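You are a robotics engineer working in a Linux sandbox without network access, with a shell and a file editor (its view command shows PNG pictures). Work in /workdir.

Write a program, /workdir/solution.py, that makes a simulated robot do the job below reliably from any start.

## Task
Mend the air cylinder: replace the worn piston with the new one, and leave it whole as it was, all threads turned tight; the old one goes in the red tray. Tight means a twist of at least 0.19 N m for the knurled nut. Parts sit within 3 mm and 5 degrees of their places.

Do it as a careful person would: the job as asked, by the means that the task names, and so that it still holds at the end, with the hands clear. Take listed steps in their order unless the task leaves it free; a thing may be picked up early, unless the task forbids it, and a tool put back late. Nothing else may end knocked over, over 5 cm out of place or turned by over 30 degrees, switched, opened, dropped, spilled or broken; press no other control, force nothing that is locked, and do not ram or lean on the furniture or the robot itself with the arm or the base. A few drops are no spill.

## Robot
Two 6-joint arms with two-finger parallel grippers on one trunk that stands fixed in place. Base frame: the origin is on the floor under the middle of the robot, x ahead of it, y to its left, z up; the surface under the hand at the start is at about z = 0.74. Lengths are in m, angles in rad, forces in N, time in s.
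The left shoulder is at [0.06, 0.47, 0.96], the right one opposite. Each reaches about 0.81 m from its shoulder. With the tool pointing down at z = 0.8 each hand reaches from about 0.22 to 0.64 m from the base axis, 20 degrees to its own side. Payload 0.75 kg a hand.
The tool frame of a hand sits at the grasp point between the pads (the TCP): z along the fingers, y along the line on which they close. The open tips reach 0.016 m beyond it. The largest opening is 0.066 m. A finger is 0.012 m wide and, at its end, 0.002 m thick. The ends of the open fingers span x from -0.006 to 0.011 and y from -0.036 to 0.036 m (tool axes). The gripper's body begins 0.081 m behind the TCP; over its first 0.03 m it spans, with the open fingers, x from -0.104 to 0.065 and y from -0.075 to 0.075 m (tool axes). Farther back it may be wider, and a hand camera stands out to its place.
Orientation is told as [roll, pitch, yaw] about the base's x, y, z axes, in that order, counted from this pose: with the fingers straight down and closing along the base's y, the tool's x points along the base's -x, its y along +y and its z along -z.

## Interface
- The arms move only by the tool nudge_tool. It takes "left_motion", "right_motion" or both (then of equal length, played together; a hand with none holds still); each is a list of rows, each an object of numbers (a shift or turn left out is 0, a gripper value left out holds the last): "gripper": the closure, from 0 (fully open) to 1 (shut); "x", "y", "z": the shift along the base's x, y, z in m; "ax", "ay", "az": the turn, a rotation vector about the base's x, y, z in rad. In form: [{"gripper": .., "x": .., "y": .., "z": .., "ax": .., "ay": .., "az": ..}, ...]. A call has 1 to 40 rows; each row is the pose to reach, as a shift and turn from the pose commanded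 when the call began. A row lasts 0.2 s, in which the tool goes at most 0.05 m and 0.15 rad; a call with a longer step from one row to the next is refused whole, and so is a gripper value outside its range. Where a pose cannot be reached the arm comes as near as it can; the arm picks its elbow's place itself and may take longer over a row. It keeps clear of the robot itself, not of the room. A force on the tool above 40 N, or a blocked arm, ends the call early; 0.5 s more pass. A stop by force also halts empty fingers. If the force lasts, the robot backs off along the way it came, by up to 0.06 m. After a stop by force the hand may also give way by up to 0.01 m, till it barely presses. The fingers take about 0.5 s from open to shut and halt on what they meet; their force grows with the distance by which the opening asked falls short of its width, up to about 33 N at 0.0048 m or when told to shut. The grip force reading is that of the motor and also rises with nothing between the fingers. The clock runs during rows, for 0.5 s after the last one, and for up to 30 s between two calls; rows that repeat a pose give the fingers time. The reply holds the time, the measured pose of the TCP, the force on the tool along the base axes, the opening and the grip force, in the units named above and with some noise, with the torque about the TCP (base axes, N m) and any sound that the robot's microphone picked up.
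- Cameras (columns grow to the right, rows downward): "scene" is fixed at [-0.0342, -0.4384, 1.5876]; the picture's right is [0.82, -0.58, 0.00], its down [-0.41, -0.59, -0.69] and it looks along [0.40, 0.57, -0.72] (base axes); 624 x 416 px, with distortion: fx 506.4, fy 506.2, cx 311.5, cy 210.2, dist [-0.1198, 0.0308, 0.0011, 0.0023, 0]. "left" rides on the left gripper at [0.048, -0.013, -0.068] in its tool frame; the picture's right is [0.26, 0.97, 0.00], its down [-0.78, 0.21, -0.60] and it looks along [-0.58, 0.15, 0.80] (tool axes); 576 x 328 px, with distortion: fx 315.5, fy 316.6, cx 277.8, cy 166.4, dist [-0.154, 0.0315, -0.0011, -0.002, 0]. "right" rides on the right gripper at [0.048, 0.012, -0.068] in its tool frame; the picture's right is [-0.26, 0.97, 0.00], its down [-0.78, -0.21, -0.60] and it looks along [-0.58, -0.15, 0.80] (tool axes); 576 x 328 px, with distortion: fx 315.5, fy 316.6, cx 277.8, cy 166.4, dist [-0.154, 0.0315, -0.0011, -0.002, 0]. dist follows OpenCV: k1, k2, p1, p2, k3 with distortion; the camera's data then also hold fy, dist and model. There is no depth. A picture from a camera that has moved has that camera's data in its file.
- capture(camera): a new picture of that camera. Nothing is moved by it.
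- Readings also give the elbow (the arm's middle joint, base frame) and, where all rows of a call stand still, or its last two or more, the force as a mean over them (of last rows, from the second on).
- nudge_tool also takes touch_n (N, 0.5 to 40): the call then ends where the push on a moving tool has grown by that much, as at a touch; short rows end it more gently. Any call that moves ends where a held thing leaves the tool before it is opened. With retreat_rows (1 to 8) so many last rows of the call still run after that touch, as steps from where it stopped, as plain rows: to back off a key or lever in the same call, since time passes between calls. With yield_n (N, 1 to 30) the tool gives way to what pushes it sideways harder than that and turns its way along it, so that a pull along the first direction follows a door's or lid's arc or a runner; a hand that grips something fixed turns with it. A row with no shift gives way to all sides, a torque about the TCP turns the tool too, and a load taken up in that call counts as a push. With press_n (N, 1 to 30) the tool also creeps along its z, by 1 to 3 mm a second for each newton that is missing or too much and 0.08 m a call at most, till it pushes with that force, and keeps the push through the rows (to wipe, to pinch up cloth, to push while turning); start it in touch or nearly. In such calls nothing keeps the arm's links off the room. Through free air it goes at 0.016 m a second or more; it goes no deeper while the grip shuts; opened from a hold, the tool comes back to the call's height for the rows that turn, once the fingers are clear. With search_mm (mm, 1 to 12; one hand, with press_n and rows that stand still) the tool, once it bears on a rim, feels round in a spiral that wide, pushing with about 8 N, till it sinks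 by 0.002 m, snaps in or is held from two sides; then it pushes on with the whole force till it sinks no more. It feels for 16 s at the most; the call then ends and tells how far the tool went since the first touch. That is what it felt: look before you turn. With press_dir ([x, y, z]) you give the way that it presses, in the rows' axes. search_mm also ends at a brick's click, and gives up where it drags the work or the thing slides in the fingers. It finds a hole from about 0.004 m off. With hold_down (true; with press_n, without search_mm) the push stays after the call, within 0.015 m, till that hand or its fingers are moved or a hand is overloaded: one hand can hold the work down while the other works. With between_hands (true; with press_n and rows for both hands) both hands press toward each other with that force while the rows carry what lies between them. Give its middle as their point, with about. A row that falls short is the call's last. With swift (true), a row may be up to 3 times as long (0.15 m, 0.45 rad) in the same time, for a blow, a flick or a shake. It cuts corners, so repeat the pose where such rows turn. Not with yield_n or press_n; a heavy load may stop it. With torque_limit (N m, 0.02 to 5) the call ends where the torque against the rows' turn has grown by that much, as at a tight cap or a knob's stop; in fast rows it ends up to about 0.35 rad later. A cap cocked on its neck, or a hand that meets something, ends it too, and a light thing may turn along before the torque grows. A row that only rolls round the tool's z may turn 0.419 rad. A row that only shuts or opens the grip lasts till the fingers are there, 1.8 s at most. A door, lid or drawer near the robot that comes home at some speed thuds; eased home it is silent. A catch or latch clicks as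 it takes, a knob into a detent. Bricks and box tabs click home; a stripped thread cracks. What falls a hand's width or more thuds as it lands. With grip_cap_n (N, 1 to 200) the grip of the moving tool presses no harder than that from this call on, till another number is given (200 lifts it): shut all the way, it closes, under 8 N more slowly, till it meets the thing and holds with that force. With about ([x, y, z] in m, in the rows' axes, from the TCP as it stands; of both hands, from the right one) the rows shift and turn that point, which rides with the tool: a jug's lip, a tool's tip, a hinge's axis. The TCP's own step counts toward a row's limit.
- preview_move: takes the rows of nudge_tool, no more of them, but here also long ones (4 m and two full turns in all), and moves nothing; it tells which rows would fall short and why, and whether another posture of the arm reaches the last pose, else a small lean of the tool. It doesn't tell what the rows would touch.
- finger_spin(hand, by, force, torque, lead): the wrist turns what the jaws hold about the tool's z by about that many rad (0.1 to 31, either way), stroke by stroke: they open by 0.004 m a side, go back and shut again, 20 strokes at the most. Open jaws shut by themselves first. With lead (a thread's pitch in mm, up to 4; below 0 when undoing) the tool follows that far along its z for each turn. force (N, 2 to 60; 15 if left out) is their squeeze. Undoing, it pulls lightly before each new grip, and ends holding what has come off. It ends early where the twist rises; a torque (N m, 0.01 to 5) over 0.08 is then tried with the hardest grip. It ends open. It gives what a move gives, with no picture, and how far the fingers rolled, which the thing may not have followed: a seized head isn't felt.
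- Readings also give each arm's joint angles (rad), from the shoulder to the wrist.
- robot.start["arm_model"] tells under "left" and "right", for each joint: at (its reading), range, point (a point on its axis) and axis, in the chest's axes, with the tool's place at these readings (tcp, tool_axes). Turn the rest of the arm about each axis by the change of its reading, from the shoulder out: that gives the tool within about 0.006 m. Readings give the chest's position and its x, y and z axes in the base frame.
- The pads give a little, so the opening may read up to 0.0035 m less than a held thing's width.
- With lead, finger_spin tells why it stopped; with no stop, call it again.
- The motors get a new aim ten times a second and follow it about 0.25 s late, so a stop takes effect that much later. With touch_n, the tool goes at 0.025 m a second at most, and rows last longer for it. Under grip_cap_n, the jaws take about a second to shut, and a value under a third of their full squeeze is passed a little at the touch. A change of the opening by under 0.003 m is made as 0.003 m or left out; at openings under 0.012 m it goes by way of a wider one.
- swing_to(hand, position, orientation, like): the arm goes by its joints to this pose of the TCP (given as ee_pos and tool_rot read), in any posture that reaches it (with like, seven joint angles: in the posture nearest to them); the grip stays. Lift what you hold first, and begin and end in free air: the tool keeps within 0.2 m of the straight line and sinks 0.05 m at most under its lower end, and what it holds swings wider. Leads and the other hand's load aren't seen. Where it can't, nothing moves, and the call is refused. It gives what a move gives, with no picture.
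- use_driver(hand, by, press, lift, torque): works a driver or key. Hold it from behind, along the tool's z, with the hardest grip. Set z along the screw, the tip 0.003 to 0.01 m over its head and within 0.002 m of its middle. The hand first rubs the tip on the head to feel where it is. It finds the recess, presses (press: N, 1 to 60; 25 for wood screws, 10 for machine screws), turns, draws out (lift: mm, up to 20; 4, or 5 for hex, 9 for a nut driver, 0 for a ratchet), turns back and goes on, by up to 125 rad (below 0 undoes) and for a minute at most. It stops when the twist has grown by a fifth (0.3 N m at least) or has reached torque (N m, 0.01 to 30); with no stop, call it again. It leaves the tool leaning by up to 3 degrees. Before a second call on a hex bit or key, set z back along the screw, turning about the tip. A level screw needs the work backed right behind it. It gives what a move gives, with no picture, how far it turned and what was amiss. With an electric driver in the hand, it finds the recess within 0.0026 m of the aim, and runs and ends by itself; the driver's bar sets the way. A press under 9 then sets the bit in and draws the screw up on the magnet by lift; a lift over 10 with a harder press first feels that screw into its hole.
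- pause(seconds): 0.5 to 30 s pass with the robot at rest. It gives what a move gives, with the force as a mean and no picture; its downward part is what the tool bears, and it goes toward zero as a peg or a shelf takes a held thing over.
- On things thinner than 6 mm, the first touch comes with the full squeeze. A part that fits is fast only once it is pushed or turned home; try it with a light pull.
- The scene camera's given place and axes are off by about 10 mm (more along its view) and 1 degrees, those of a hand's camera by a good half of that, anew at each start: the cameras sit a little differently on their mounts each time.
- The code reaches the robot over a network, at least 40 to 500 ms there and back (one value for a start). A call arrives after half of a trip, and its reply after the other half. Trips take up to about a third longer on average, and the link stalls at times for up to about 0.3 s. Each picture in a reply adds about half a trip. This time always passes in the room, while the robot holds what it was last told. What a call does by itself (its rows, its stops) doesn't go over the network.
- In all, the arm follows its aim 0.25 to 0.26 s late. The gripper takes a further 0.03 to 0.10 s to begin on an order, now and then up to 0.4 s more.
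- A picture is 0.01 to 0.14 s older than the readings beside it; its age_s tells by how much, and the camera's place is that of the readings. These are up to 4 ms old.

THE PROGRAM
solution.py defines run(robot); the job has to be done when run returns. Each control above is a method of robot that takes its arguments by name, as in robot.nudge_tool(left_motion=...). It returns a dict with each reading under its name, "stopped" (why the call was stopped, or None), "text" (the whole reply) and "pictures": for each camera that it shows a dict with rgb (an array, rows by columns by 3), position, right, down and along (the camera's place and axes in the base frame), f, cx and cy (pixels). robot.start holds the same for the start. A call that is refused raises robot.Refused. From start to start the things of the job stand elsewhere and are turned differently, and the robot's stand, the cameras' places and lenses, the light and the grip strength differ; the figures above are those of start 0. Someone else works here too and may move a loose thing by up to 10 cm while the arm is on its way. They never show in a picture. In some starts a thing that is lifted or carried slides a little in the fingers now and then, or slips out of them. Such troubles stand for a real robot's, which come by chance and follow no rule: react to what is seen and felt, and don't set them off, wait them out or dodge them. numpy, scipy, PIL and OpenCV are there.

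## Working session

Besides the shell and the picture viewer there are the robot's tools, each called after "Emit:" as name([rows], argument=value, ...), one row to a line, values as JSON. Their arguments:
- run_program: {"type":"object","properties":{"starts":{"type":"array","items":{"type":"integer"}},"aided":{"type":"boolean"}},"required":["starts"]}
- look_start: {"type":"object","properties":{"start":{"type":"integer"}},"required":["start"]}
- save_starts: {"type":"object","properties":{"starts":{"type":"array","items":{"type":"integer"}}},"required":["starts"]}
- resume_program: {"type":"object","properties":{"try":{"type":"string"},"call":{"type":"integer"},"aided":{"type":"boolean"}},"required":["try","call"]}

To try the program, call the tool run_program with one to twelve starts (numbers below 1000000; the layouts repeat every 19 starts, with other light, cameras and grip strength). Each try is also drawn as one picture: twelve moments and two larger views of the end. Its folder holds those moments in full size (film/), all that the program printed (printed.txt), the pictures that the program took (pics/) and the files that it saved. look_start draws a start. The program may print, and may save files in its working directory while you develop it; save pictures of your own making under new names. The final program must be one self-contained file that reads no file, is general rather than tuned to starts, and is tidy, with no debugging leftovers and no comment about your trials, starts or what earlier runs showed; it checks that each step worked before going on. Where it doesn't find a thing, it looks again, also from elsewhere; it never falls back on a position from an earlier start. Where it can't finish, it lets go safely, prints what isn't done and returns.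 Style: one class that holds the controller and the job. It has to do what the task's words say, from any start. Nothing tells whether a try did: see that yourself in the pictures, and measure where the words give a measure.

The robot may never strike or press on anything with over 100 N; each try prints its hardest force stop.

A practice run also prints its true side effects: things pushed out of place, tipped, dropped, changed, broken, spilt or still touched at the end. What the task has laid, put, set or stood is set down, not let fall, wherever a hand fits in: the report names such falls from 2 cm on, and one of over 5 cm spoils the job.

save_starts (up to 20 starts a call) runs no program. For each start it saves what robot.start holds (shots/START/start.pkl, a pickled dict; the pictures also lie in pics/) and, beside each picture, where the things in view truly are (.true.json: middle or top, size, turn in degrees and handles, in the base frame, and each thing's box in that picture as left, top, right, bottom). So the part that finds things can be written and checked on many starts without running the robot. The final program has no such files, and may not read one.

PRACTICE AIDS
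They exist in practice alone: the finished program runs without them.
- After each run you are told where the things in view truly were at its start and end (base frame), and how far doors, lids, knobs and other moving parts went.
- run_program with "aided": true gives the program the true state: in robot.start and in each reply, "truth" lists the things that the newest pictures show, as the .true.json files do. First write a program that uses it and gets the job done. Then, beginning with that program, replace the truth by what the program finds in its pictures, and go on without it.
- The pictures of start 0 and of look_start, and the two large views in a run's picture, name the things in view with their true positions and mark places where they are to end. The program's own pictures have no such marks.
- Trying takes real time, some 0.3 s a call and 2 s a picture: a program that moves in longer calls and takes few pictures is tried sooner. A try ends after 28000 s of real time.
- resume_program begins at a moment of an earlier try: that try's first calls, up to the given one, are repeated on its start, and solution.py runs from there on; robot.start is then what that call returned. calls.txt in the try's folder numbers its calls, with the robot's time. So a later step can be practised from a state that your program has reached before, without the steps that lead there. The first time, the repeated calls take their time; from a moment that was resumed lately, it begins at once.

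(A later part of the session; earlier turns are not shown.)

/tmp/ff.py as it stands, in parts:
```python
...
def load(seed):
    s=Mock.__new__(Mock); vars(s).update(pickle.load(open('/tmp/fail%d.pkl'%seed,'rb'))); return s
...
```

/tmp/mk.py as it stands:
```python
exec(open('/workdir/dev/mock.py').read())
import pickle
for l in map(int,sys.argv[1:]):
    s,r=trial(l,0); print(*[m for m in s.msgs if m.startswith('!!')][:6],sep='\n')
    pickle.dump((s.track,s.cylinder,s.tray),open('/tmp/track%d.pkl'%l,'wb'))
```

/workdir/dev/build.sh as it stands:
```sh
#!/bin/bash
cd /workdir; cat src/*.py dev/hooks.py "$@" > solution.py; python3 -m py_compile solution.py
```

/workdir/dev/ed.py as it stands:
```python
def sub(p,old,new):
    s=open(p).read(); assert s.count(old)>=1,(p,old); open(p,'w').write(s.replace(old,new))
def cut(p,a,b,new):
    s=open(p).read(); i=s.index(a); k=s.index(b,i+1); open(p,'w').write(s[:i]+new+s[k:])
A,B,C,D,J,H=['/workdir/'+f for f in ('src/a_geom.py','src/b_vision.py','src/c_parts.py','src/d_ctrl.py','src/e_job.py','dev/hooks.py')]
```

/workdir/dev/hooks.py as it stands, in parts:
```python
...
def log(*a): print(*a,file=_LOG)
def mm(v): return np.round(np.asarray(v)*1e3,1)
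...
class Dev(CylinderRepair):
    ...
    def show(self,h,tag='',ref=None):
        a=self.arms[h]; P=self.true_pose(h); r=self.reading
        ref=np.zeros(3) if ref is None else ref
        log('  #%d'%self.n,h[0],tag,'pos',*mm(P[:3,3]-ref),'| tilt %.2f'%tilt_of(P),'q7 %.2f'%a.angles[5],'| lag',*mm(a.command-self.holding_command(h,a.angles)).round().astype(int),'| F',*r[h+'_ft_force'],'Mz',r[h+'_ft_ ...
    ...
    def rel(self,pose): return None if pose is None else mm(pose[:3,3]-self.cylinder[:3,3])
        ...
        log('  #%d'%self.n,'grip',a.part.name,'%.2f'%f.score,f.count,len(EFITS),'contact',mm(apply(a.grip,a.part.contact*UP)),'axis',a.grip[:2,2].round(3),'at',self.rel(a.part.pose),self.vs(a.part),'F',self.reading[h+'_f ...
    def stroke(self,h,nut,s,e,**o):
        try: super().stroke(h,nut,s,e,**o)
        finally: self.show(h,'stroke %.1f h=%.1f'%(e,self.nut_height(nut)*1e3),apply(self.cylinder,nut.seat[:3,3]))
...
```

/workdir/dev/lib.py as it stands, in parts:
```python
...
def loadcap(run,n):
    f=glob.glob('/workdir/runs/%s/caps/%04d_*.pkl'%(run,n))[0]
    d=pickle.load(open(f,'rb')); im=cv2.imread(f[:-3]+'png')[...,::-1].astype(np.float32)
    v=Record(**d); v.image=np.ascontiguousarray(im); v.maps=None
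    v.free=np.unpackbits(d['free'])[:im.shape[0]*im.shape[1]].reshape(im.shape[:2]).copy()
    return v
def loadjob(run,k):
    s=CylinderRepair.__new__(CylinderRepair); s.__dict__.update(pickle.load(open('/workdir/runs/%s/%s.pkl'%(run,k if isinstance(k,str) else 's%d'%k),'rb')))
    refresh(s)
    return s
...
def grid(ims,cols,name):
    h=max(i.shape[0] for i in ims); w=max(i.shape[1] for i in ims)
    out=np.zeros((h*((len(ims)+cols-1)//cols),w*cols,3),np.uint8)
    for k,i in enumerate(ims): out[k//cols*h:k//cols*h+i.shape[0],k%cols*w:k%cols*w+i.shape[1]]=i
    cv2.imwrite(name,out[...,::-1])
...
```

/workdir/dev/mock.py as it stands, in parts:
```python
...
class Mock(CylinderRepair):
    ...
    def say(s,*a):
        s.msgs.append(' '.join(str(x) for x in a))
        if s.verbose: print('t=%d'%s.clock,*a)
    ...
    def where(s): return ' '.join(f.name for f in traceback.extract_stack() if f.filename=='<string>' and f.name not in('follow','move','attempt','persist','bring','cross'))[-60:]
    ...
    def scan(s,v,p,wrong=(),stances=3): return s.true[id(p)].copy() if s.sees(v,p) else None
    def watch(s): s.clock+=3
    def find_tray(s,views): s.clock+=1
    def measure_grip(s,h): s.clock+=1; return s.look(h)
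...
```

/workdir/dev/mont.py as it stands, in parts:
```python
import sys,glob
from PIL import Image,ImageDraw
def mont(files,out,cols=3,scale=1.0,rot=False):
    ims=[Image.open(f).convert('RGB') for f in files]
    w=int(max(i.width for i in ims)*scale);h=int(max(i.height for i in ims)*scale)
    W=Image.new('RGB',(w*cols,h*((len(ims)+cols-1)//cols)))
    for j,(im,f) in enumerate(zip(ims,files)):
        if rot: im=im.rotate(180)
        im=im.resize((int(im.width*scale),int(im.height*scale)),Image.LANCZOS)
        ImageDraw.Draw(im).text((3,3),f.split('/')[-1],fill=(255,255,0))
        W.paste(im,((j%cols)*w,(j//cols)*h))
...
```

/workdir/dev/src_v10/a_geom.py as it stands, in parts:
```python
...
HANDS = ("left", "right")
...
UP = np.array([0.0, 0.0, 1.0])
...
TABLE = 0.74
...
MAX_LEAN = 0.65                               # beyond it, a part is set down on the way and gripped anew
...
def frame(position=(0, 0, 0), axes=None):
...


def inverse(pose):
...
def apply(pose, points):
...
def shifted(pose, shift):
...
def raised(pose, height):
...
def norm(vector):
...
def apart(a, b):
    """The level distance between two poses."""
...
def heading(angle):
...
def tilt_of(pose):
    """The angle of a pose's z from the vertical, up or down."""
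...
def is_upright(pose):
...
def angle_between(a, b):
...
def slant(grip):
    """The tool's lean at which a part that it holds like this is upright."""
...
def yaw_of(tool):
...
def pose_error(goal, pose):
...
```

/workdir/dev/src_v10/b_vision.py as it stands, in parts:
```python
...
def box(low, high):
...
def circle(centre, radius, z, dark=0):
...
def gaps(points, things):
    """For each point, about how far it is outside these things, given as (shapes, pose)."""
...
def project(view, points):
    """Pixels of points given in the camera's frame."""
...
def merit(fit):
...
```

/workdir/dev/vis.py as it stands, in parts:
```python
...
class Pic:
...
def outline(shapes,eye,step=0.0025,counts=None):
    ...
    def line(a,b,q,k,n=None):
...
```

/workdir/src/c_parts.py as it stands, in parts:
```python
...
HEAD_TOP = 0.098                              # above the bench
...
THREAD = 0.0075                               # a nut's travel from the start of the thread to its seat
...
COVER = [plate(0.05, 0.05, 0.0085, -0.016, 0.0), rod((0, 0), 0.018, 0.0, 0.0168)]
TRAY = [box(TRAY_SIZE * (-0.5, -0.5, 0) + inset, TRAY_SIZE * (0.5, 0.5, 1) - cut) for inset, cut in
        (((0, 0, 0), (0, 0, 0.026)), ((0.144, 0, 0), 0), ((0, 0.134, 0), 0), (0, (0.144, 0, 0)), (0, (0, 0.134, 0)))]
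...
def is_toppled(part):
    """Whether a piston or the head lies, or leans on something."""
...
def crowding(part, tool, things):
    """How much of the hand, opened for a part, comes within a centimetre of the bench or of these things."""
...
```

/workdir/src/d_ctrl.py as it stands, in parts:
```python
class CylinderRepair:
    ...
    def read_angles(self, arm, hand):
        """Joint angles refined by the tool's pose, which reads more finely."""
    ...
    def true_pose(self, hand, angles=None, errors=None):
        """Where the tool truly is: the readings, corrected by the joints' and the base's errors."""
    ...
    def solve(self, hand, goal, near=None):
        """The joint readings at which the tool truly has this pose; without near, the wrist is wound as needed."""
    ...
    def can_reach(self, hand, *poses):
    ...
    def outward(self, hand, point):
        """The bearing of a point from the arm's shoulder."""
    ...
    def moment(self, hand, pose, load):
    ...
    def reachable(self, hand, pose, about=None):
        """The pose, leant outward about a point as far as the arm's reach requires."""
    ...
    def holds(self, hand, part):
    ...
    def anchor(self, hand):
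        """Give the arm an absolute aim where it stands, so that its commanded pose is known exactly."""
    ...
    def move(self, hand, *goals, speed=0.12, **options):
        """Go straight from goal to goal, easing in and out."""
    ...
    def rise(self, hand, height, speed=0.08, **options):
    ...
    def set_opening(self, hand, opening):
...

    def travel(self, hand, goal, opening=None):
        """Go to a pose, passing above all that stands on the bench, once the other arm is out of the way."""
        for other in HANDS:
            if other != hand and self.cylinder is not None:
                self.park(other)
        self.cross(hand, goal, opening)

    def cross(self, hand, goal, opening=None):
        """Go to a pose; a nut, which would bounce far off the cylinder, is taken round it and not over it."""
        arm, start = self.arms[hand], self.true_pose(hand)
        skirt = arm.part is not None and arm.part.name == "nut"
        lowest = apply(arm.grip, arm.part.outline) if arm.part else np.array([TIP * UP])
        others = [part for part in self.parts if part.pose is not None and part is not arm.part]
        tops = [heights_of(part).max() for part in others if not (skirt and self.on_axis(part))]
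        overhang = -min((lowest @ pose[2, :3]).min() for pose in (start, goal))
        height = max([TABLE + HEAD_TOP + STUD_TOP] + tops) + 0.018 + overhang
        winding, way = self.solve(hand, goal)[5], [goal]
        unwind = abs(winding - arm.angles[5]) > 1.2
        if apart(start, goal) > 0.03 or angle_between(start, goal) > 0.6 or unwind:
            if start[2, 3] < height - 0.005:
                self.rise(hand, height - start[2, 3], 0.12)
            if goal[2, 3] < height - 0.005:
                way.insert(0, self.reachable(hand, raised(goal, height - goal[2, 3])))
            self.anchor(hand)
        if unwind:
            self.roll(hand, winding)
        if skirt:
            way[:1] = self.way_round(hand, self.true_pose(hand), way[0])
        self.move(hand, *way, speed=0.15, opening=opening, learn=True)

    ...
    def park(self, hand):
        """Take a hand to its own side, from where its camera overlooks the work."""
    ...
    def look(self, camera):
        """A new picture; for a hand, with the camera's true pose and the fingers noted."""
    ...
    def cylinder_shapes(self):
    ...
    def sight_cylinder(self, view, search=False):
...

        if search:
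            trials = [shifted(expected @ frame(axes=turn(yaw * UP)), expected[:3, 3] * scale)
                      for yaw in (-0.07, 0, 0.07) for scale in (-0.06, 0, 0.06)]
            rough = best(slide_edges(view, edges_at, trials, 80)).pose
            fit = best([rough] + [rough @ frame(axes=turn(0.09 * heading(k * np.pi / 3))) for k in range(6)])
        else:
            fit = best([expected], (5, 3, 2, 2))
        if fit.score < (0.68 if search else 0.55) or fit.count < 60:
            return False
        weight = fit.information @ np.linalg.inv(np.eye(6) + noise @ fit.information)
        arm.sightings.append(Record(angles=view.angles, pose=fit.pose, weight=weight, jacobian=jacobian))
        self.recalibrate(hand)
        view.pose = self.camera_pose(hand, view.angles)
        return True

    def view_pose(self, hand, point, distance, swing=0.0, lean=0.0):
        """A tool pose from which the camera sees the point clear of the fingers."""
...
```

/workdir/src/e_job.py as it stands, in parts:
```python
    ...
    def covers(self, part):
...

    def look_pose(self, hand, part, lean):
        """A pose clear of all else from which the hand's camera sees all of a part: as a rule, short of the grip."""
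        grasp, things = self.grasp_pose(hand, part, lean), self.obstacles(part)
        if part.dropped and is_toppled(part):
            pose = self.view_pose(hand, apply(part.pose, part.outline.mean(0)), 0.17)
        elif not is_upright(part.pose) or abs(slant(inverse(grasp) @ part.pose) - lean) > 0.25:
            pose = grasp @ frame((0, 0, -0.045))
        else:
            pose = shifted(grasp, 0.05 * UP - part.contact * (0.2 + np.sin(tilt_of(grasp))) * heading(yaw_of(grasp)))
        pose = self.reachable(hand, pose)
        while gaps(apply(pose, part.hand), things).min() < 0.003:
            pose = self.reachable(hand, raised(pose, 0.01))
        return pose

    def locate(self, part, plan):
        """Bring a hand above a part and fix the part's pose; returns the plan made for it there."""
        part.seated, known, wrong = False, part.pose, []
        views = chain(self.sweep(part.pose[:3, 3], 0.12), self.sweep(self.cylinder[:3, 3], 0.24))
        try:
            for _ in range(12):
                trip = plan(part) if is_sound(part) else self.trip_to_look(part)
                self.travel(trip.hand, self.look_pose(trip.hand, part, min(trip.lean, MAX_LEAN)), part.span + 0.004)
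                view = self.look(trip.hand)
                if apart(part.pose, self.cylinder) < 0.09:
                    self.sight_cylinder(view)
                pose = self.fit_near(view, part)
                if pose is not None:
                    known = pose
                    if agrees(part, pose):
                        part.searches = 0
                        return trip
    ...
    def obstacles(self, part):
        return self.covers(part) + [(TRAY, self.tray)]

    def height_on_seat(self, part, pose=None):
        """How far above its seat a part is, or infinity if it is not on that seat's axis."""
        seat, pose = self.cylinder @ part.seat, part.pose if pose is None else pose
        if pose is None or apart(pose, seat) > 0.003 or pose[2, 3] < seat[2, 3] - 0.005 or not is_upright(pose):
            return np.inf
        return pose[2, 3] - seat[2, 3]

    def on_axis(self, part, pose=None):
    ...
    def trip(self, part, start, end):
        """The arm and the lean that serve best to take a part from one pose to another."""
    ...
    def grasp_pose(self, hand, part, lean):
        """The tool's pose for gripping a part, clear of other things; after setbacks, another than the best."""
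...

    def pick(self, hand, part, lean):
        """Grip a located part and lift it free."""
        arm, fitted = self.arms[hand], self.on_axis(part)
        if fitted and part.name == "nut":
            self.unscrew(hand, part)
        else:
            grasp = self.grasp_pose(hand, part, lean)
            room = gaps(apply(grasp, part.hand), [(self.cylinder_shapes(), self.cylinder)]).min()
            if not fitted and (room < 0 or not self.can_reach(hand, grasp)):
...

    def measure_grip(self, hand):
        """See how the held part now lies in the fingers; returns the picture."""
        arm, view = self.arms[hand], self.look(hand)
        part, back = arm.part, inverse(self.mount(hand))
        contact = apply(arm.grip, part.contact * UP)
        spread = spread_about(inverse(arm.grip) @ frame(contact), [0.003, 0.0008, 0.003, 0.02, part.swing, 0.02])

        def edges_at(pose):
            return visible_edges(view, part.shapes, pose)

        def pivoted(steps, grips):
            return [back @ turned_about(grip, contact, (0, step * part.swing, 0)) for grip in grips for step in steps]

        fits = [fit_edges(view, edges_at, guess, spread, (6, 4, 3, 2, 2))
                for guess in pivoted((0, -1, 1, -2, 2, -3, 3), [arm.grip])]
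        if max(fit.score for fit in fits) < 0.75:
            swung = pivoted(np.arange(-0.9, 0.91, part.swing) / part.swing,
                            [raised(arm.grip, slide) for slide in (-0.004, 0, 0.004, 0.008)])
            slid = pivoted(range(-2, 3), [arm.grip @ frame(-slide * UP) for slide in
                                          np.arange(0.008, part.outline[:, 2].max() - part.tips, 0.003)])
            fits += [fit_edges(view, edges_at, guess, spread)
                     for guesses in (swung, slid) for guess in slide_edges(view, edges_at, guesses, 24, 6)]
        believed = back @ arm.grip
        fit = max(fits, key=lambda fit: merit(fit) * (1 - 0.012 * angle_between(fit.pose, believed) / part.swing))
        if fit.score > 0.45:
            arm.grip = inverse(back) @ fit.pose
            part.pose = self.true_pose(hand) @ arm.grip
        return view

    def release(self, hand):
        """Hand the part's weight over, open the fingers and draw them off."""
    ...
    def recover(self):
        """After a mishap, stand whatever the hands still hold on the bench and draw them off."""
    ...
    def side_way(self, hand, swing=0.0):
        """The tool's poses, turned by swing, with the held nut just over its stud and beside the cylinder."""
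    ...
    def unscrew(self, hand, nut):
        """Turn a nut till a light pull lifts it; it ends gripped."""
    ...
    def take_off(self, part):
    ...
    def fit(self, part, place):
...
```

```bash
cd /workdir; cat > dev/x42.py <<'E'
def run(robot):
    j=Dev.load(robot,'/workdir/runs/042_start188/l207.pkl'); h='left'
    nut=min(j.nuts,key=lambda n:apart(n.pose,j.true_pose(h)))
    grasp=j.grasp_pose(h,nut,0.); above=j.reachable(h,raised(grasp,.03))
    log('slant',slant(inverse(grasp)@nut.pose),'tilt',tilt_of(grasp),'contact',mm(apply(inverse(grasp)@nut.pose,nut.contact*UP)),'q',j.solve(h,grasp),'crowd',crowding(nut,grasp,j.obstacles(nut)),'low',mm(apply(grasp,nut.hand)[4:,2].min()-TABLE))
    if angle_between(above,j.true_pose(h))>.6: j.travel(h,above)
    j.move(h,above,grasp,speed=.06,opening=nut.span,learn=True); j.show(h,'at',grasp[:3,3]); log(pose_error(j.true_pose(h),grasp)); j.look(h); j.look('scene'); j.look('right')
    j.set_opening(h,0.); j.show(h,'shut',grasp[:3,3]); j.look(h)
E
dev/build.sh dev/x42.py; cat runs/0[34]*_start*/dev.log | grep 'sight .* False' | awk '$5>=0.72 && $6>=30 {d=sqrt($7*$7+$8*$8+$9*$9); n++; h[int(d*2)]++} END{for(k=0;k<12;k++) printf "%.1f:%d ",k/2,h[k]; print n}';  cat runs/0[34]*_start*/dev.log | grep 'sight .* True' | awk '$6<150 {d=sqrt($7*$7+$8*$8+$9*$9); n++; h[int(d*2)]++} END{for(k=0;k<12;k++) printf "%.1f:%d ",k/2,h[k]; print n}'
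```

```text
0.0:170 0.5:219 1.0:70 1.5:10 2.0:4 2.5:1 3.0:1 3.5:0 4.0:0 4.5:0 5.0:0 5.5:0 475
0.0:328 0.5:481 1.0:110 1.5:15 2.0:3 2.5:1 3.0:0 3.5:0 4.0:0 4.5:0 5.0:0 5.5:0 938
```

Emit:
resume_program(try="042_start188", call=207, aided=true)

```text
start 188: the program ran to its end; ended at 508 s after 6 calls; force stops 0; side effects: none; picture: runs/043_start188/film.png
truly, at the start (base frame, m): new piston middle [0.509, -0.154, 0.802], turned 157.0 degrees; cylinder head middle [0.376, -0.06, 0.839], turned -90.0 degrees; knurled nut middle [0.338, -0.022, 0.846], turned -90.0 degrees; knurled nut middle [0.414, -0.022, 0.846], turned -90.0 degrees; knurled nut middle [0.338, -0.098, 0.846], turned -90.0 degrees; knurled nut middle [0.414, -0.098, 0.846], turned -90.0 degrees; worn piston middle [0.376, -0.06, 0.832], turned -90.0 degrees; red tray top [0.373, 0.178, 0.744], turned -58.0 degrees; red tray middle [0.373, 0.178, 0.755], turned -58.0 degrees; black lead middle [0.338, 0.34, 0.743]; black plug middle [0.462, 0.315, 0.746], turned -90.0 degrees; black plug middle [0.462, 0.365, 0.746], turned -90.0 degrees; black plug middle [0.462, 0.415, 0.746], turned -90.0 degrees; cylinder leaflet middle [0.724, -0.035, 0.873], turned -96.0 degrees; black lead middle [0.338, 0.44, 0.743]
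truly, at the end (base frame, m): new piston middle [0.509, -0.154, 0.802], turned 157.0 degrees; cylinder head middle [0.376, -0.06, 0.839], turned -90.0 degrees; knurled nut middle [0.338, -0.022, 0.846], turned -90.0 degrees; knurled nut middle [0.457, 0.255, 0.752], turned -59.0 degrees; knurled nut middle [0.363, -0.203, 0.749], turned -145.0 degrees; knurled nut middle [0.414, -0.098, 0.846], turned -90.0 degrees; worn piston middle [0.376, -0.06, 0.832], turned -90.0 degrees; red tray top [0.373, 0.178, 0.744], turned -58.0 degrees; black plug middle [0.462, 0.315, 0.746], turned -90.0 degrees; black plug middle [0.462, 0.365, 0.746], turned -90.0 degrees; black plug middle [0.462, 0.415, 0.746], turned -90.0 degrees; red tray middle [0.373, 0.178, 0.755], turned -58.0 degrees; black lead middle [0.338, 0.34, 0.743]; black plug middle [0.462, 0.465, 0.746], turned -90.0 degrees; black lead middle [0.338, 0.44, 0.743]; black plug middle [0.462, 0.514, 0.746], turned -90.0 degrees
```

```bash
cd /workdir; d=$(ls -d runs/*_start188 | tail -1); cat $d/dev.log | cut -c1-220; cd $d/caps; python3 /workdir/dev/mont.py /tmp/m.png 2 1.3 *.png
```

```text
slant 0.9521937683870945 tilt 0.6200000000000002 contact [3.  0.  6.5] q [ 0.3077  0.9703  1.1772  0.3934  1.4907 -0.7024] crowd 0.0 low 11.5
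  #208 l at pos 21.0 12.1 18.2 | tilt 0.57 q7 -0.70 | lag 32 37 18 10 7 -4 | F 4.3 3.4 16.3 Mz 0.11 | open 0.0338 0.0
[ 0.021   0.0121  0.0182 -0.0082 -0.0636  0.0265]
  #212 l shut pos 21.0 12.0 18.3 | tilt 0.57 q7 -0.70 | lag 32 37 18 10 7 -4 | F 3.0 3.9 16.8 Mz 0.16 | open 0.0 25.6
```

View /tmp/m.png

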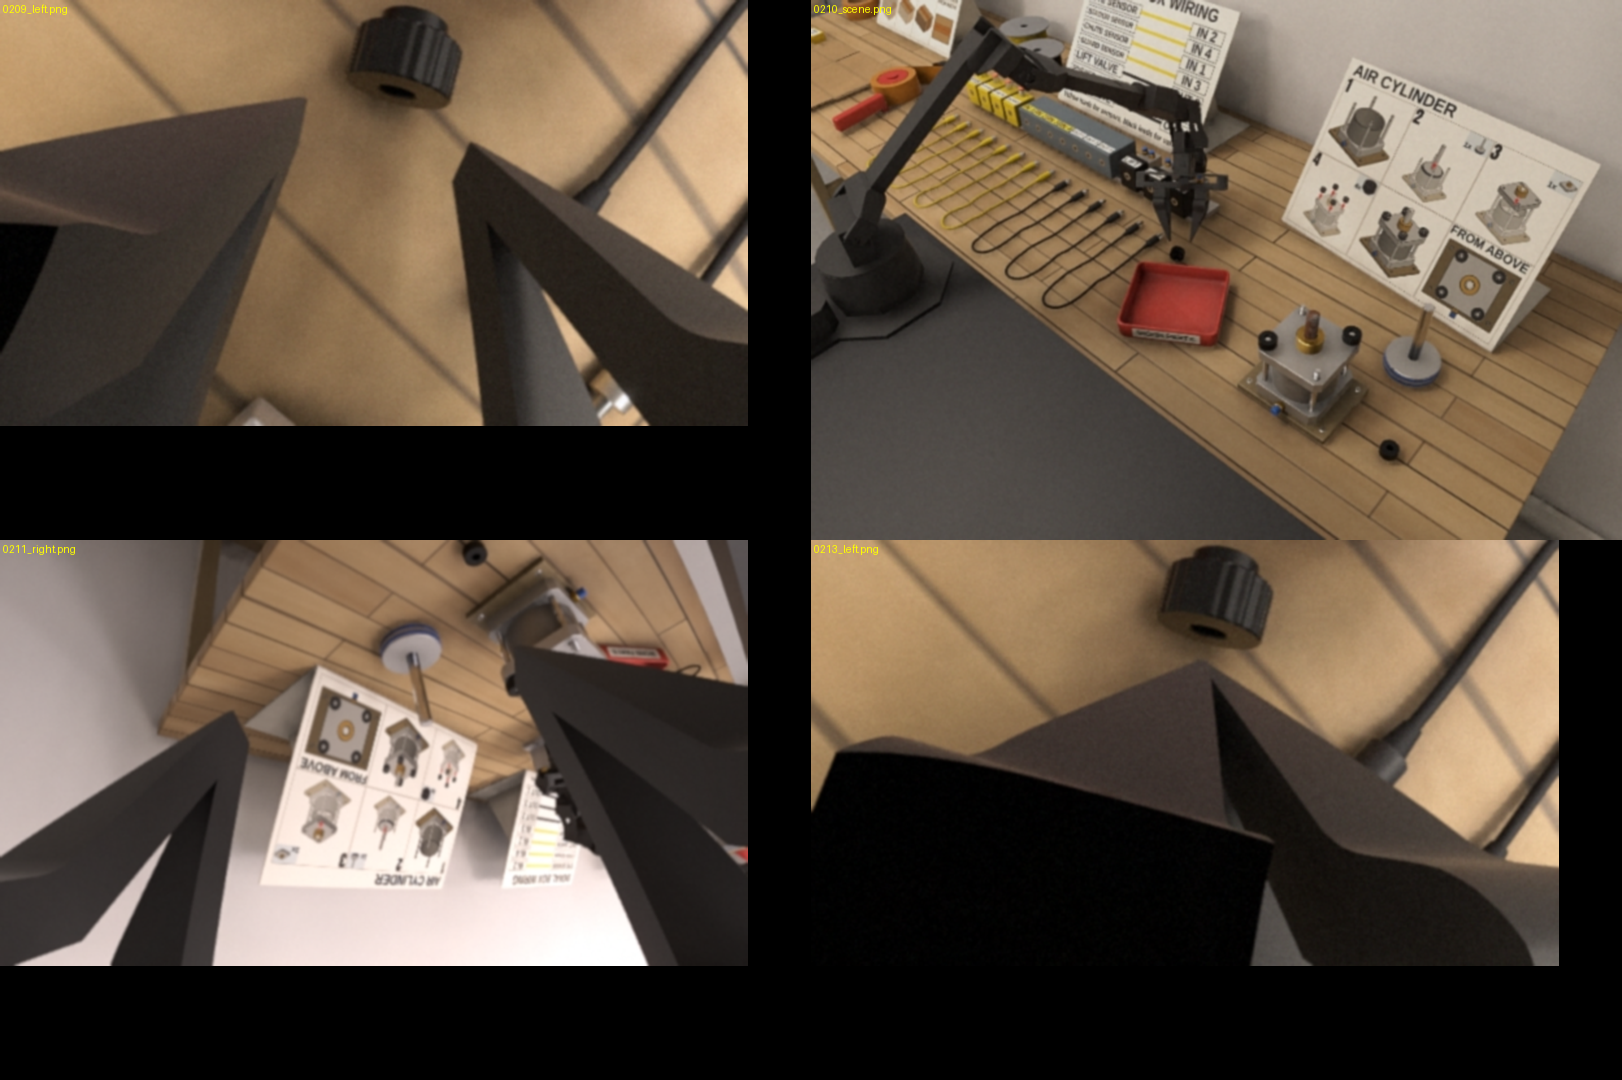

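```bash
cd /workdir; sed -n '/^def top_view/,/^def /p' src/b_vision.py; sed -n '/^def gaps/,/^def /p' src/b_vision.py; cat > /tmp/t.py <<'E'
exec(open('/workdir/dev/lib.py').read())
ims=[]
for run in ('042_start188','042_start183'):
    s=loadjob(run,1); f=sorted(glob.glob('/workdir/runs/%s/caps/*scene.pkl'%run))[1]; v=loadcap(run,int(f.split('/')[-1][:4])); v.pose=s.corrections['scene']@v.pose
    Z=[box((0.17,0.33,-HEAD_TOP),(0.28,0.9,-0.03))]
    im=cv2.resize(v.image.clip(0,255).astype(np.uint8),None,fx=2,fy=2,interpolation=cv2.INTER_CUBIC)
    P=lambda p:tuple(np.round(project(v,apply(inverse(v.pose)@s.cylinder,[p]))[0]*2).astype(int).tolist())
    for x in np.arange(.1,.36,.05):
        for y in np.arange(-.2,.61,.05): cv2.circle(im,P((x,y,-.098)),2,(255,0,255) if abs(x-.2)<.01 or abs(y-.35)<.01 else (0,255,0),-1)
    cv2.line(im,P((.2,.35,-.098)),P((.2,.35,-.048)),(0,255,255),1)
    ims.append(im[50:600,300:1248])
grid(ims,2,'/tmp/m.png')
E
python3 /tmp/t.py
```

```text
def top_view(view, height):
    """The picture's colours on the level grid at this height; black where it does not show the grid."""
    points = apply(inverse(view.pose), GRID + height * UP)
    pixels = project(view, points)
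    colours = sample(view.image * view.free[..., None], pixels, cv2.BORDER_CONSTANT)
    return colours * is_ahead(points)[..., None]


def is_red(colours):
def gaps(points, things):
    """For each point, about how far it is outside these things, given as (shapes, pose)."""
    least = np.inf
    for shapes, pose in things:
        local = apply(inverse(pose), points)
        for shape in shapes:
            if shape.planes is not None:
                least = np.minimum(least, (local @ shape.planes.T - shape.reach).max(-1))
    return least


def finger_edges(opening):
```

View /tmp/m.png

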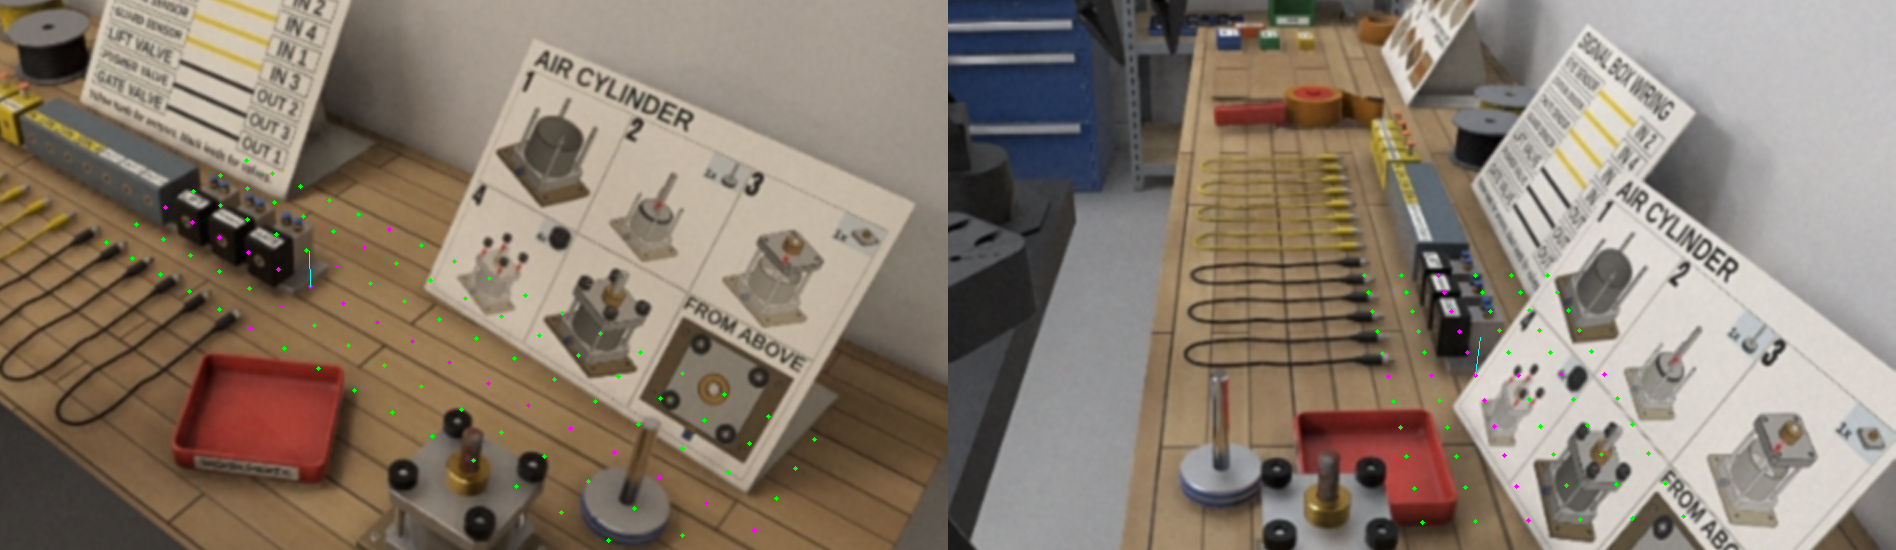

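```bash
cd /workdir; cat > /tmp/e.py <<'E'
exec(open('/workdir/dev/ed.py').read())
sub(C,'''TRAY = [box(''','''VALVES = [box((0.15, 0.35, -HEAD_TOP), (0.3, 0.9, -0.03))]       # fixed to the bench, beyond the work place
TRAY = [box(''')
sub(J,'''self.covers(part) + [(TRAY, self.tray)]''','''self.covers(part) + [(TRAY, self.tray), (VALVES, self.cylinder)]''')
sub(J,'''apart(pose, seat) > 0.003 or''','''apart(pose, seat) > 0.006 or''')
sub(D,'''        if fit.score < (0.68 if search else 0.55) or fit.count < 60:
''','''        if fit.score < (0.68 if search else 0.55) or merit(fit) < (5.3 if search else 4.3):
''')
cut(D,'    def travel(self','    def cross(self','''    def make_way(self, hand):
        """Put one arm to work, and the other out of its way."""
        for other in HANDS:
            if other != hand and self.cylinder is not None:
                self.park(other)
        self.arms[hand].parked = False

    def travel(self, hand, goal, opening=None):
        self.make_way(hand)
        self.cross(hand, goal, opening)

''')
sub(D,'''        """Go to a pose; a nut, which would bounce far off the cylinder, is taken round it and not over it."""
''','''        """Go to a pose above all that stands on the bench; a nut, which would bounce far, goes round the cylinder."""
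''')
sub(J,'''                self.travel(trip.hand, self.look_pose(trip.hand, part, min(trip.lean, MAX_LEAN)), part.span + 0.004)
''','''                self.make_way(trip.hand)
                self.cross(trip.hand, self.look_pose(trip.hand, part, min(trip.lean, MAX_LEAN)), part.span + 0.004)
''')
cut(J,'    def look_pose(self','    def locate(self','''    def look_pose(self, hand, part, lean):
        """A pose clear of all else from which the hand's camera sees all of a part: as a rule, short of the grip."""
        grasp, things = self.grasp_pose(hand, part, lean), self.obstacles(part)
        if is_upright(part.pose) and abs(slant(inverse(grasp) @ part.pose) - lean) < 0.25:
            pose = shifted(grasp, 0.05 * UP - part.contact * (0.2 + np.sin(tilt_of(grasp))) * heading(yaw_of(grasp)))
        else:
            pose = grasp @ frame((0, 0, -0.045))
        pose = self.reachable(hand, pose)
        if (part.dropped and is_toppled(part)) or not self.can_reach(hand, pose):
            pose = self.reachable(hand, self.view_pose(hand, apply(part.pose, part.outline.mean(0)), 0.15))
        while gaps(apply(pose, part.hand), things).min() < 0.003:
            pose = self.reachable(hand, raised(pose, 0.01))
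        return pose

''')
cut(J,'    def pick(self','    def measure_grip(self','''    def grip_loose(self, hand, part, lean):
        grasp = self.grasp_pose(hand, part, lean)
        room = gaps(apply(grasp, part.hand), [(self.cylinder_shapes(), self.cylinder)]).min()
        if not self.on_axis(part) and (room < 0 or not self.can_reach(hand, grasp)):
            raise RuntimeError("there is no room to grip the %s" % part.name)
        above = self.reachable(hand, raised(grasp, 0.03))
        if angle_between(above, self.true_pose(hand)) > 0.6 or is_toppled(part):
            self.travel(hand, above)
        self.move(hand, above, grasp, speed=0.06, opening=part.span, learn=True)
        if norm((self.true_pose(hand) - grasp)[:3, 3]) > 0.009:
            raise RuntimeError("something keeps the hand from the %s" % part.name)
        self.set_opening(hand, 0.0)

    def pick(self, hand, part, lean):
        """Grip a located part and lift it free."""
        arm, fitted = self.arms[hand], self.on_axis(part)
        if fitted and part.name == "nut":
            self.unscrew(hand, part)
        else:
            self.grip_loose(hand, part, lean)
        if not self.holds(hand, part):
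            raise RuntimeError("the fingers missed the %s" % part.name)
        pose = self.true_pose(hand)
        grip = inverse(pose) @ part.pose
        arm.part, arm.load, arm.grip = part, part.weight, shifted(grip, (0, -apply(grip, part.contact * UP)[1], 0))
        nearer = max(self.moment(hand, pose, arm.load) - arm.strength - 0.02, 0) / 2
        if nearer and not fitted:
            self.move(hand, shifted(pose, -nearer * heading(self.outward(hand, pose[:3, 3]))), speed=0.03)
        if fitted and part.name == "nut":
            self.move(hand, *self.side_way(hand, yaw_of(pose) - self.outward(hand, part.pose[:3, 3])), speed=0.06)
        else:
            lift = 0.03 if is_upright(part.pose) else 0.02 + part.contact
            self.rise(hand, max(part.draw - self.height_on_seat(part), lift), 0.04)
            if self.true_pose(hand)[2, 3] < pose[2, 3] + 0.008:
                self.move(hand, pose, speed=0.04)
                self.release(hand)
                raise RuntimeError("the %s does not come free" % part.name)
        for other in self.arms.values():
            other.setbacks = 0
        self.measure_grip(hand)

''')
sub('/workdir/dev/mock.py',"    def watch(s)","""    def view_pose(s,h,point,d,*a):
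        if d==.15: s.say('!! far look',h,s.where())
        return super().view_pose(h,point,d,*a)
    def watch(s)""")
sub(H,"    def stroke(self,h","""    def grip_loose(self,h,part,lean):
        self.aim=self.grasp_pose(h,part,lean); super().grip_loose(h,part,lean)
    def set_opening(self,h,o):
        if o==0: self.show(h,'close',self.aim[:3,3])
        super().set_opening(h,o)
    def stroke(self,h""")
E
python3 /tmp/e.py; awk 'length>120' src/*.py; grep -h ' rise 0.0[3-9]\| rise 0.1' runs/03[0-7]*/dev.log runs/042*/dev.log | awk '{print int($8/4)*4}' | sort -n | uniq -c | head -8;  (timeout 500 python3 /tmp/mk.py 0 2 4 7 11 > /tmp/o1 2>&1 & timeout 500 python3 /tmp/mk.py 17 3 6 1 18 > /tmp/o2 2>&1; wait); cat /tmp/o1 /tmp/o2 | grep -v '^$'
```

```text
      1 0
      3 20
    209 24
    518 28
      4 32
      2 36
     45 84
     48 88
== layout 0 seed 0 drops () ok clock 1264 picks 12 cpu 35
== layout 2 seed 0 drops () ok clock 1231 picks 12 cpu 34
== layout 4 seed 0 drops () ok clock 1266 picks 12 cpu 41
== layout 7 seed 0 drops () ok clock 1258 picks 12 cpu 40
== layout 11 seed 0 drops () ok clock 1271 picks 13 cpu 38
== layout 17 seed 0 drops () ok clock 1276 picks 13 cpu 39
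== layout 3 seed 0 drops () ok clock 1293 picks 12 cpu 38
== layout 6 seed 0 drops () ok clock 1289 picks 12 cpu 36
== layout 1 seed 0 drops () ok clock 1317 picks 14 cpu 37
== layout 18 seed 0 drops () ok clock 1328 picks 14 cpu 38
```

```bash
cd /workdir; python3 - <<'E'
import glob,re,numpy as np
D={}
for f in glob.glob('runs/03[4-7]*/dev.log')+glob.glob('runs/042*/dev.log'):
    st=0
    for l in open(f):
        if ' located ' in l: st=1
        if 'stroke' in l: st=0
        m=re.search(r'grip (\w+).*contact \[(.*?)\]',l)
        if m and st: D.setdefault(m[1],[]).append(np.array(m[2].split(),float)); st=0
for k,v in D.items():
    v=np.array(v); print(k,len(v),np.percentile(v[:,0],[0,2,50,98,100]).round(1),np.percentile(v[:,2],[0,2,50,98,100]).round(1))
E
cat > dev/x43.py <<'E'
def run(robot):
    run,name={188:('042_start188','l207'),189:('042_start189','l143'),172:('042_start172','l113'),158:('037_start158','l439')}[START]
    j=Dev.load(robot,'/workdir/runs/%s/%s.pkl'%(run,name)); j.truth=robot.start.get('truth'); j.recs=0
    h=[h for h in HANDS if not j.arms[h].parked][0]
    nut=min(j.nuts,key=lambda n:apart(n.pose,j.true_pose(h)))
    if START==158:
        j.reading=robot.start
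        for k,a in j.arms.items(): a.angles=j.read_angles(a,k)
        j.anchor(h); nut.pose=raised(j.cylinder@nut.seat,THREAD); nut.dropped=False; j.recover()
    with suppress(Abort,RuntimeError):
        if START==158: j.fit(nut,j.run_on)
        else: j.take_off(nut)
    log('END',j.n,j.reading['clock'],j.rel(nut.pose),sys.exc_info()[1])
E
(echo "START=189"; cat dev/x43.py) > /tmp/x.py; dev/build.sh /tmp/x.py
```

```text
head 97 [1.6 1.6 3.7 5.7 6.4] [ 5.3  6.2  8.3  9.6 10.2]
worn 72 [0.8 1.4 3.  5.6 6.5] [-1.9  3.2  5.2 10.7 40.4]
new 83 [-1.2 -0.9  4.   7.9 13. ] [-2.1  1.7  4.4  8.1 23.7]
nut 232 [-0.4  0.6  2.9  5.1  5.7] [ 3.5  4.4  6.1 15.6 20.4]
```

Emit:
resume_program(try="042_start189", call=143, aided=true)

```text
start 189: the program ran to its end; ended at 451 s after 46 calls; force stops 0; side effects: none; picture: runs/044_start189/film.png
truly, at the start (base frame, m): new piston middle [0.573, -0.095, 0.802], turned 171.0 degrees; cylinder head middle [0.426, -0.06, 0.839], turned -90.0 degrees; knurled nut middle [0.388, -0.022, 0.846], turned -90.0 degrees; knurled nut middle [0.464, -0.022, 0.846], turned -90.0 degrees; knurled nut middle [0.388, -0.098, 0.846], turned -90.0 degrees; knurled nut middle [0.464, -0.098, 0.846], turned -90.0 degrees; worn piston middle [0.426, -0.06, 0.832], turned -90.0 degrees; red tray top [0.529, 0.162, 0.744], turned -92.0 degrees; red tray middle [0.529, 0.162, 0.755], turned -92.0 degrees; black lead middle [0.388, 0.34, 0.743]
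truly, at the end (base frame, m): new piston middle [0.573, -0.095, 0.802], turned 171.0 degrees; cylinder head middle [0.426, -0.06, 0.839], turned -90.0 degrees; knurled nut middle [0.388, -0.022, 0.846], turned -90.0 degrees; knurled nut middle [0.464, -0.022, 0.846], turned -90.0 degrees; knurled nut middle [0.289, -0.069, 0.749], turned -76.0 degrees; knurled nut middle [0.464, -0.098, 0.846], turned -90.0 degrees; worn piston middle [0.426, -0.06, 0.832], turned -90.0 degrees; red tray top [0.529, 0.162, 0.744], turned -92.0 degrees; black lead middle [0.388, 0.44, 0.743]; red tray middle [0.529, 0.162, 0.755], turned -92.0 degrees; black lead middle [0.388, 0.34, 0.743]; black plug middle [0.512, 0.415, 0.746], turned -90.0 degrees; black plug middle [0.512, 0.465, 0.746], turned -90.0 degrees; black plug middle [0.512, 0.365, 0.746], turned -90.0 degrees; black plug middle [0.512, 0.514, 0.746], turned -90.0 degrees; black plug middle [0.512, 0.315, 0.746], turned -90.0 degrees
```

```bash
cd /workdir; d=$(ls -d runs/*_start189 | tail -1); sed 's/\[(.*)\] //' $d/dev.log | cut -c1-150; (echo "START=188"; cat dev/x43.py) > /tmp/x.py; dev/build.sh /tmp/x.py
```

```text
 #145 near nut [-121.8    5.9  -85.9] err [-0.4 -1.8  0.1] tilt 90.1/90
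 #145 located nut left lean 0.00 [-121.3    5.9  -85.6]
  #146 l close pos -0.2 1.0 0.9 | tilt 0.34 q7 -0.12 | lag 2 5 1 -6 -6 -8 | F -1.3 4.3 -0.3 Mz -0.03 | open 0.0341 0.1
  #148 l rise 0.032 pos -0.4 -0.8 32.3 | tilt 0.34 q7 -0.11 | lag 0 -4 5 -3 -2 3 | F -1.0 2.9 -1.3 Mz -0.02 | open 0.0238 33.2
  #149 grip nut 0.51 39 19 contact [ 4.  -0.1  9.7] axis [-0.999  0.002] at [-123.     5.8  -51.7] err [-1.6 -1.1  2.6] tilt 88.1/90 F [-1.0, 2.9, -1.
 #151 set_down nut [-139.     1.3  -98. ] clear 70.5
  #156 grip nut 0.53 41 19 contact [ 4.1 -0.1  9.5] axis [-1.  0.] at [-138.4   -9.3  -50. ] err [-0.2 -3.8  3. ] tilt 90.2/91 F [1.0, -3.4, 1.2]
  #157 l release z=2.9 tip 1.58 pos 301.3 -46.7 764.4 | tilt 0.04 q7 -2.67 | lag 1 13 -3 2 2 2 | F 0.1 -2.0 7.0 Mz -0.03 | open 0.0238 32.9
 #167 near nut [-139.5   -9.2  -85.5] err [-0.7 -0.7  0.5] tilt 90.0/90
 #167 located nut right lean 0.00 [-137.8  -11.4  -82.8]
  #171 r close pos -1.1 0.9 0.2 | tilt 0.62 q7 -0.41 | lag -1 3 2 -4 -1 3 | F 0.2 -0.8 0.5 Mz -0.02 | open 0.0341 0.0
  #173 r rise 0.032 pos -0.8 -0.3 30.8 | tilt 0.62 q7 -0.42 | lag 0 -4 1 -4 -1 -1 | F -1.9 -2.7 -0.4 Mz 0.02 | open 0.0231 32.7
  #174 grip nut 0.71 52 19 contact [4.9 0.1 6. ] axis [-0.793 -0.007] at [-141.4   -9.7  -53.4] err [-0.5 -1.2  1.9] tilt 87.8/90 F [-1.9, -2.7, -0.4]
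 #176 set_down nut [-139.    -8.7  -98. ] clear 70.8
  #181 grip nut 0.74 54 19 contact [6.8 0.1 9.6] axis [-0.819 -0.004] at [-138.6  -10.   -66. ] err [-0.6 -1.3  0.3] tilt 11.8/10 F [0.3, -0.7, -0.3]
  #182 r release z=0.3 tip 0.20 pos 301.4 -60.1 764.7 | tilt 0.76 q7 -2.48 | lag 1 5 3 5 -2 -2 | F -0.8 -0.5 0.2 Mz 0.0 | open 0.0231 32.3
 #189 near nut [-137.4  -10.   -97.3] err [-0.4 -1.   0.2] tilt 0.1/0
 #189 located nut right lean 0.00 [-137.5   -9.6  -96.2]
END 189 451.2 [-137.4  -10.   -97.3] None
```

Emit:
resume_program(try="042_start188", call=207, aided=true)

```text
start 188: the program ran to its end; ended at 688 s after 92 calls; force stops 0; side effects: none; picture: runs/045_start188/film.png
truly, at the start (base frame, m): new piston middle [0.509, -0.154, 0.802], turned 157.0 degrees; cylinder head middle [0.376, -0.06, 0.839], turned -90.0 degrees; knurled nut middle [0.338, -0.022, 0.846], turned -90.0 degrees; knurled nut middle [0.414, -0.022, 0.846], turned -90.0 degrees; knurled nut middle [0.338, -0.098, 0.846], turned -90.0 degrees; knurled nut middle [0.414, -0.098, 0.846], turned -90.0 degrees; worn piston middle [0.376, -0.06, 0.832], turned -90.0 degrees; red tray top [0.373, 0.178, 0.744], turned -58.0 degrees; red tray middle [0.373, 0.178, 0.755], turned -58.0 degrees; black lead middle [0.338, 0.34, 0.743]; black plug middle [0.462, 0.315, 0.746], turned -90.0 degrees; black plug middle [0.462, 0.365, 0.746], turned -90.0 degrees; black plug middle [0.462, 0.415, 0.746], turned -90.0 degrees; cylinder leaflet middle [0.724, -0.035, 0.873], turned -96.0 degrees; black lead middle [0.338, 0.44, 0.743]
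truly, at the end (base frame, m): new piston middle [0.509, -0.154, 0.802], turned 157.0 degrees; cylinder head middle [0.376, -0.06, 0.839], turned -90.0 degrees; knurled nut middle [0.338, -0.022, 0.846], turned -90.0 degrees; knurled nut middle [0.474, 0.253, 0.749], turned 78.0 degrees; knurled nut middle [0.363, -0.203, 0.749], turned -145.0 degrees; knurled nut middle [0.414, -0.098, 0.846], turned -90.0 degrees; worn piston middle [0.376, -0.06, 0.832], turned -90.0 degrees; red tray top [0.373, 0.178, 0.744], turned -58.0 degrees; black plug middle [0.462, 0.315, 0.746], turned -90.0 degrees; black plug middle [0.462, 0.365, 0.746], turned -90.0 degrees; red tray middle [0.373, 0.178, 0.755], turned -58.0 degrees; black plug middle [0.462, 0.415, 0.746], turned -90.0 degrees; black lead middle [0.338, 0.34, 0.743]; black plug middle [0.462, 0.465, 0.746], turned -90.0 degrees; black lead middle [0.338, 0.44, 0.743]; black plug middle [0.462, 0.514, 0.746], turned -90.0 degrees
```

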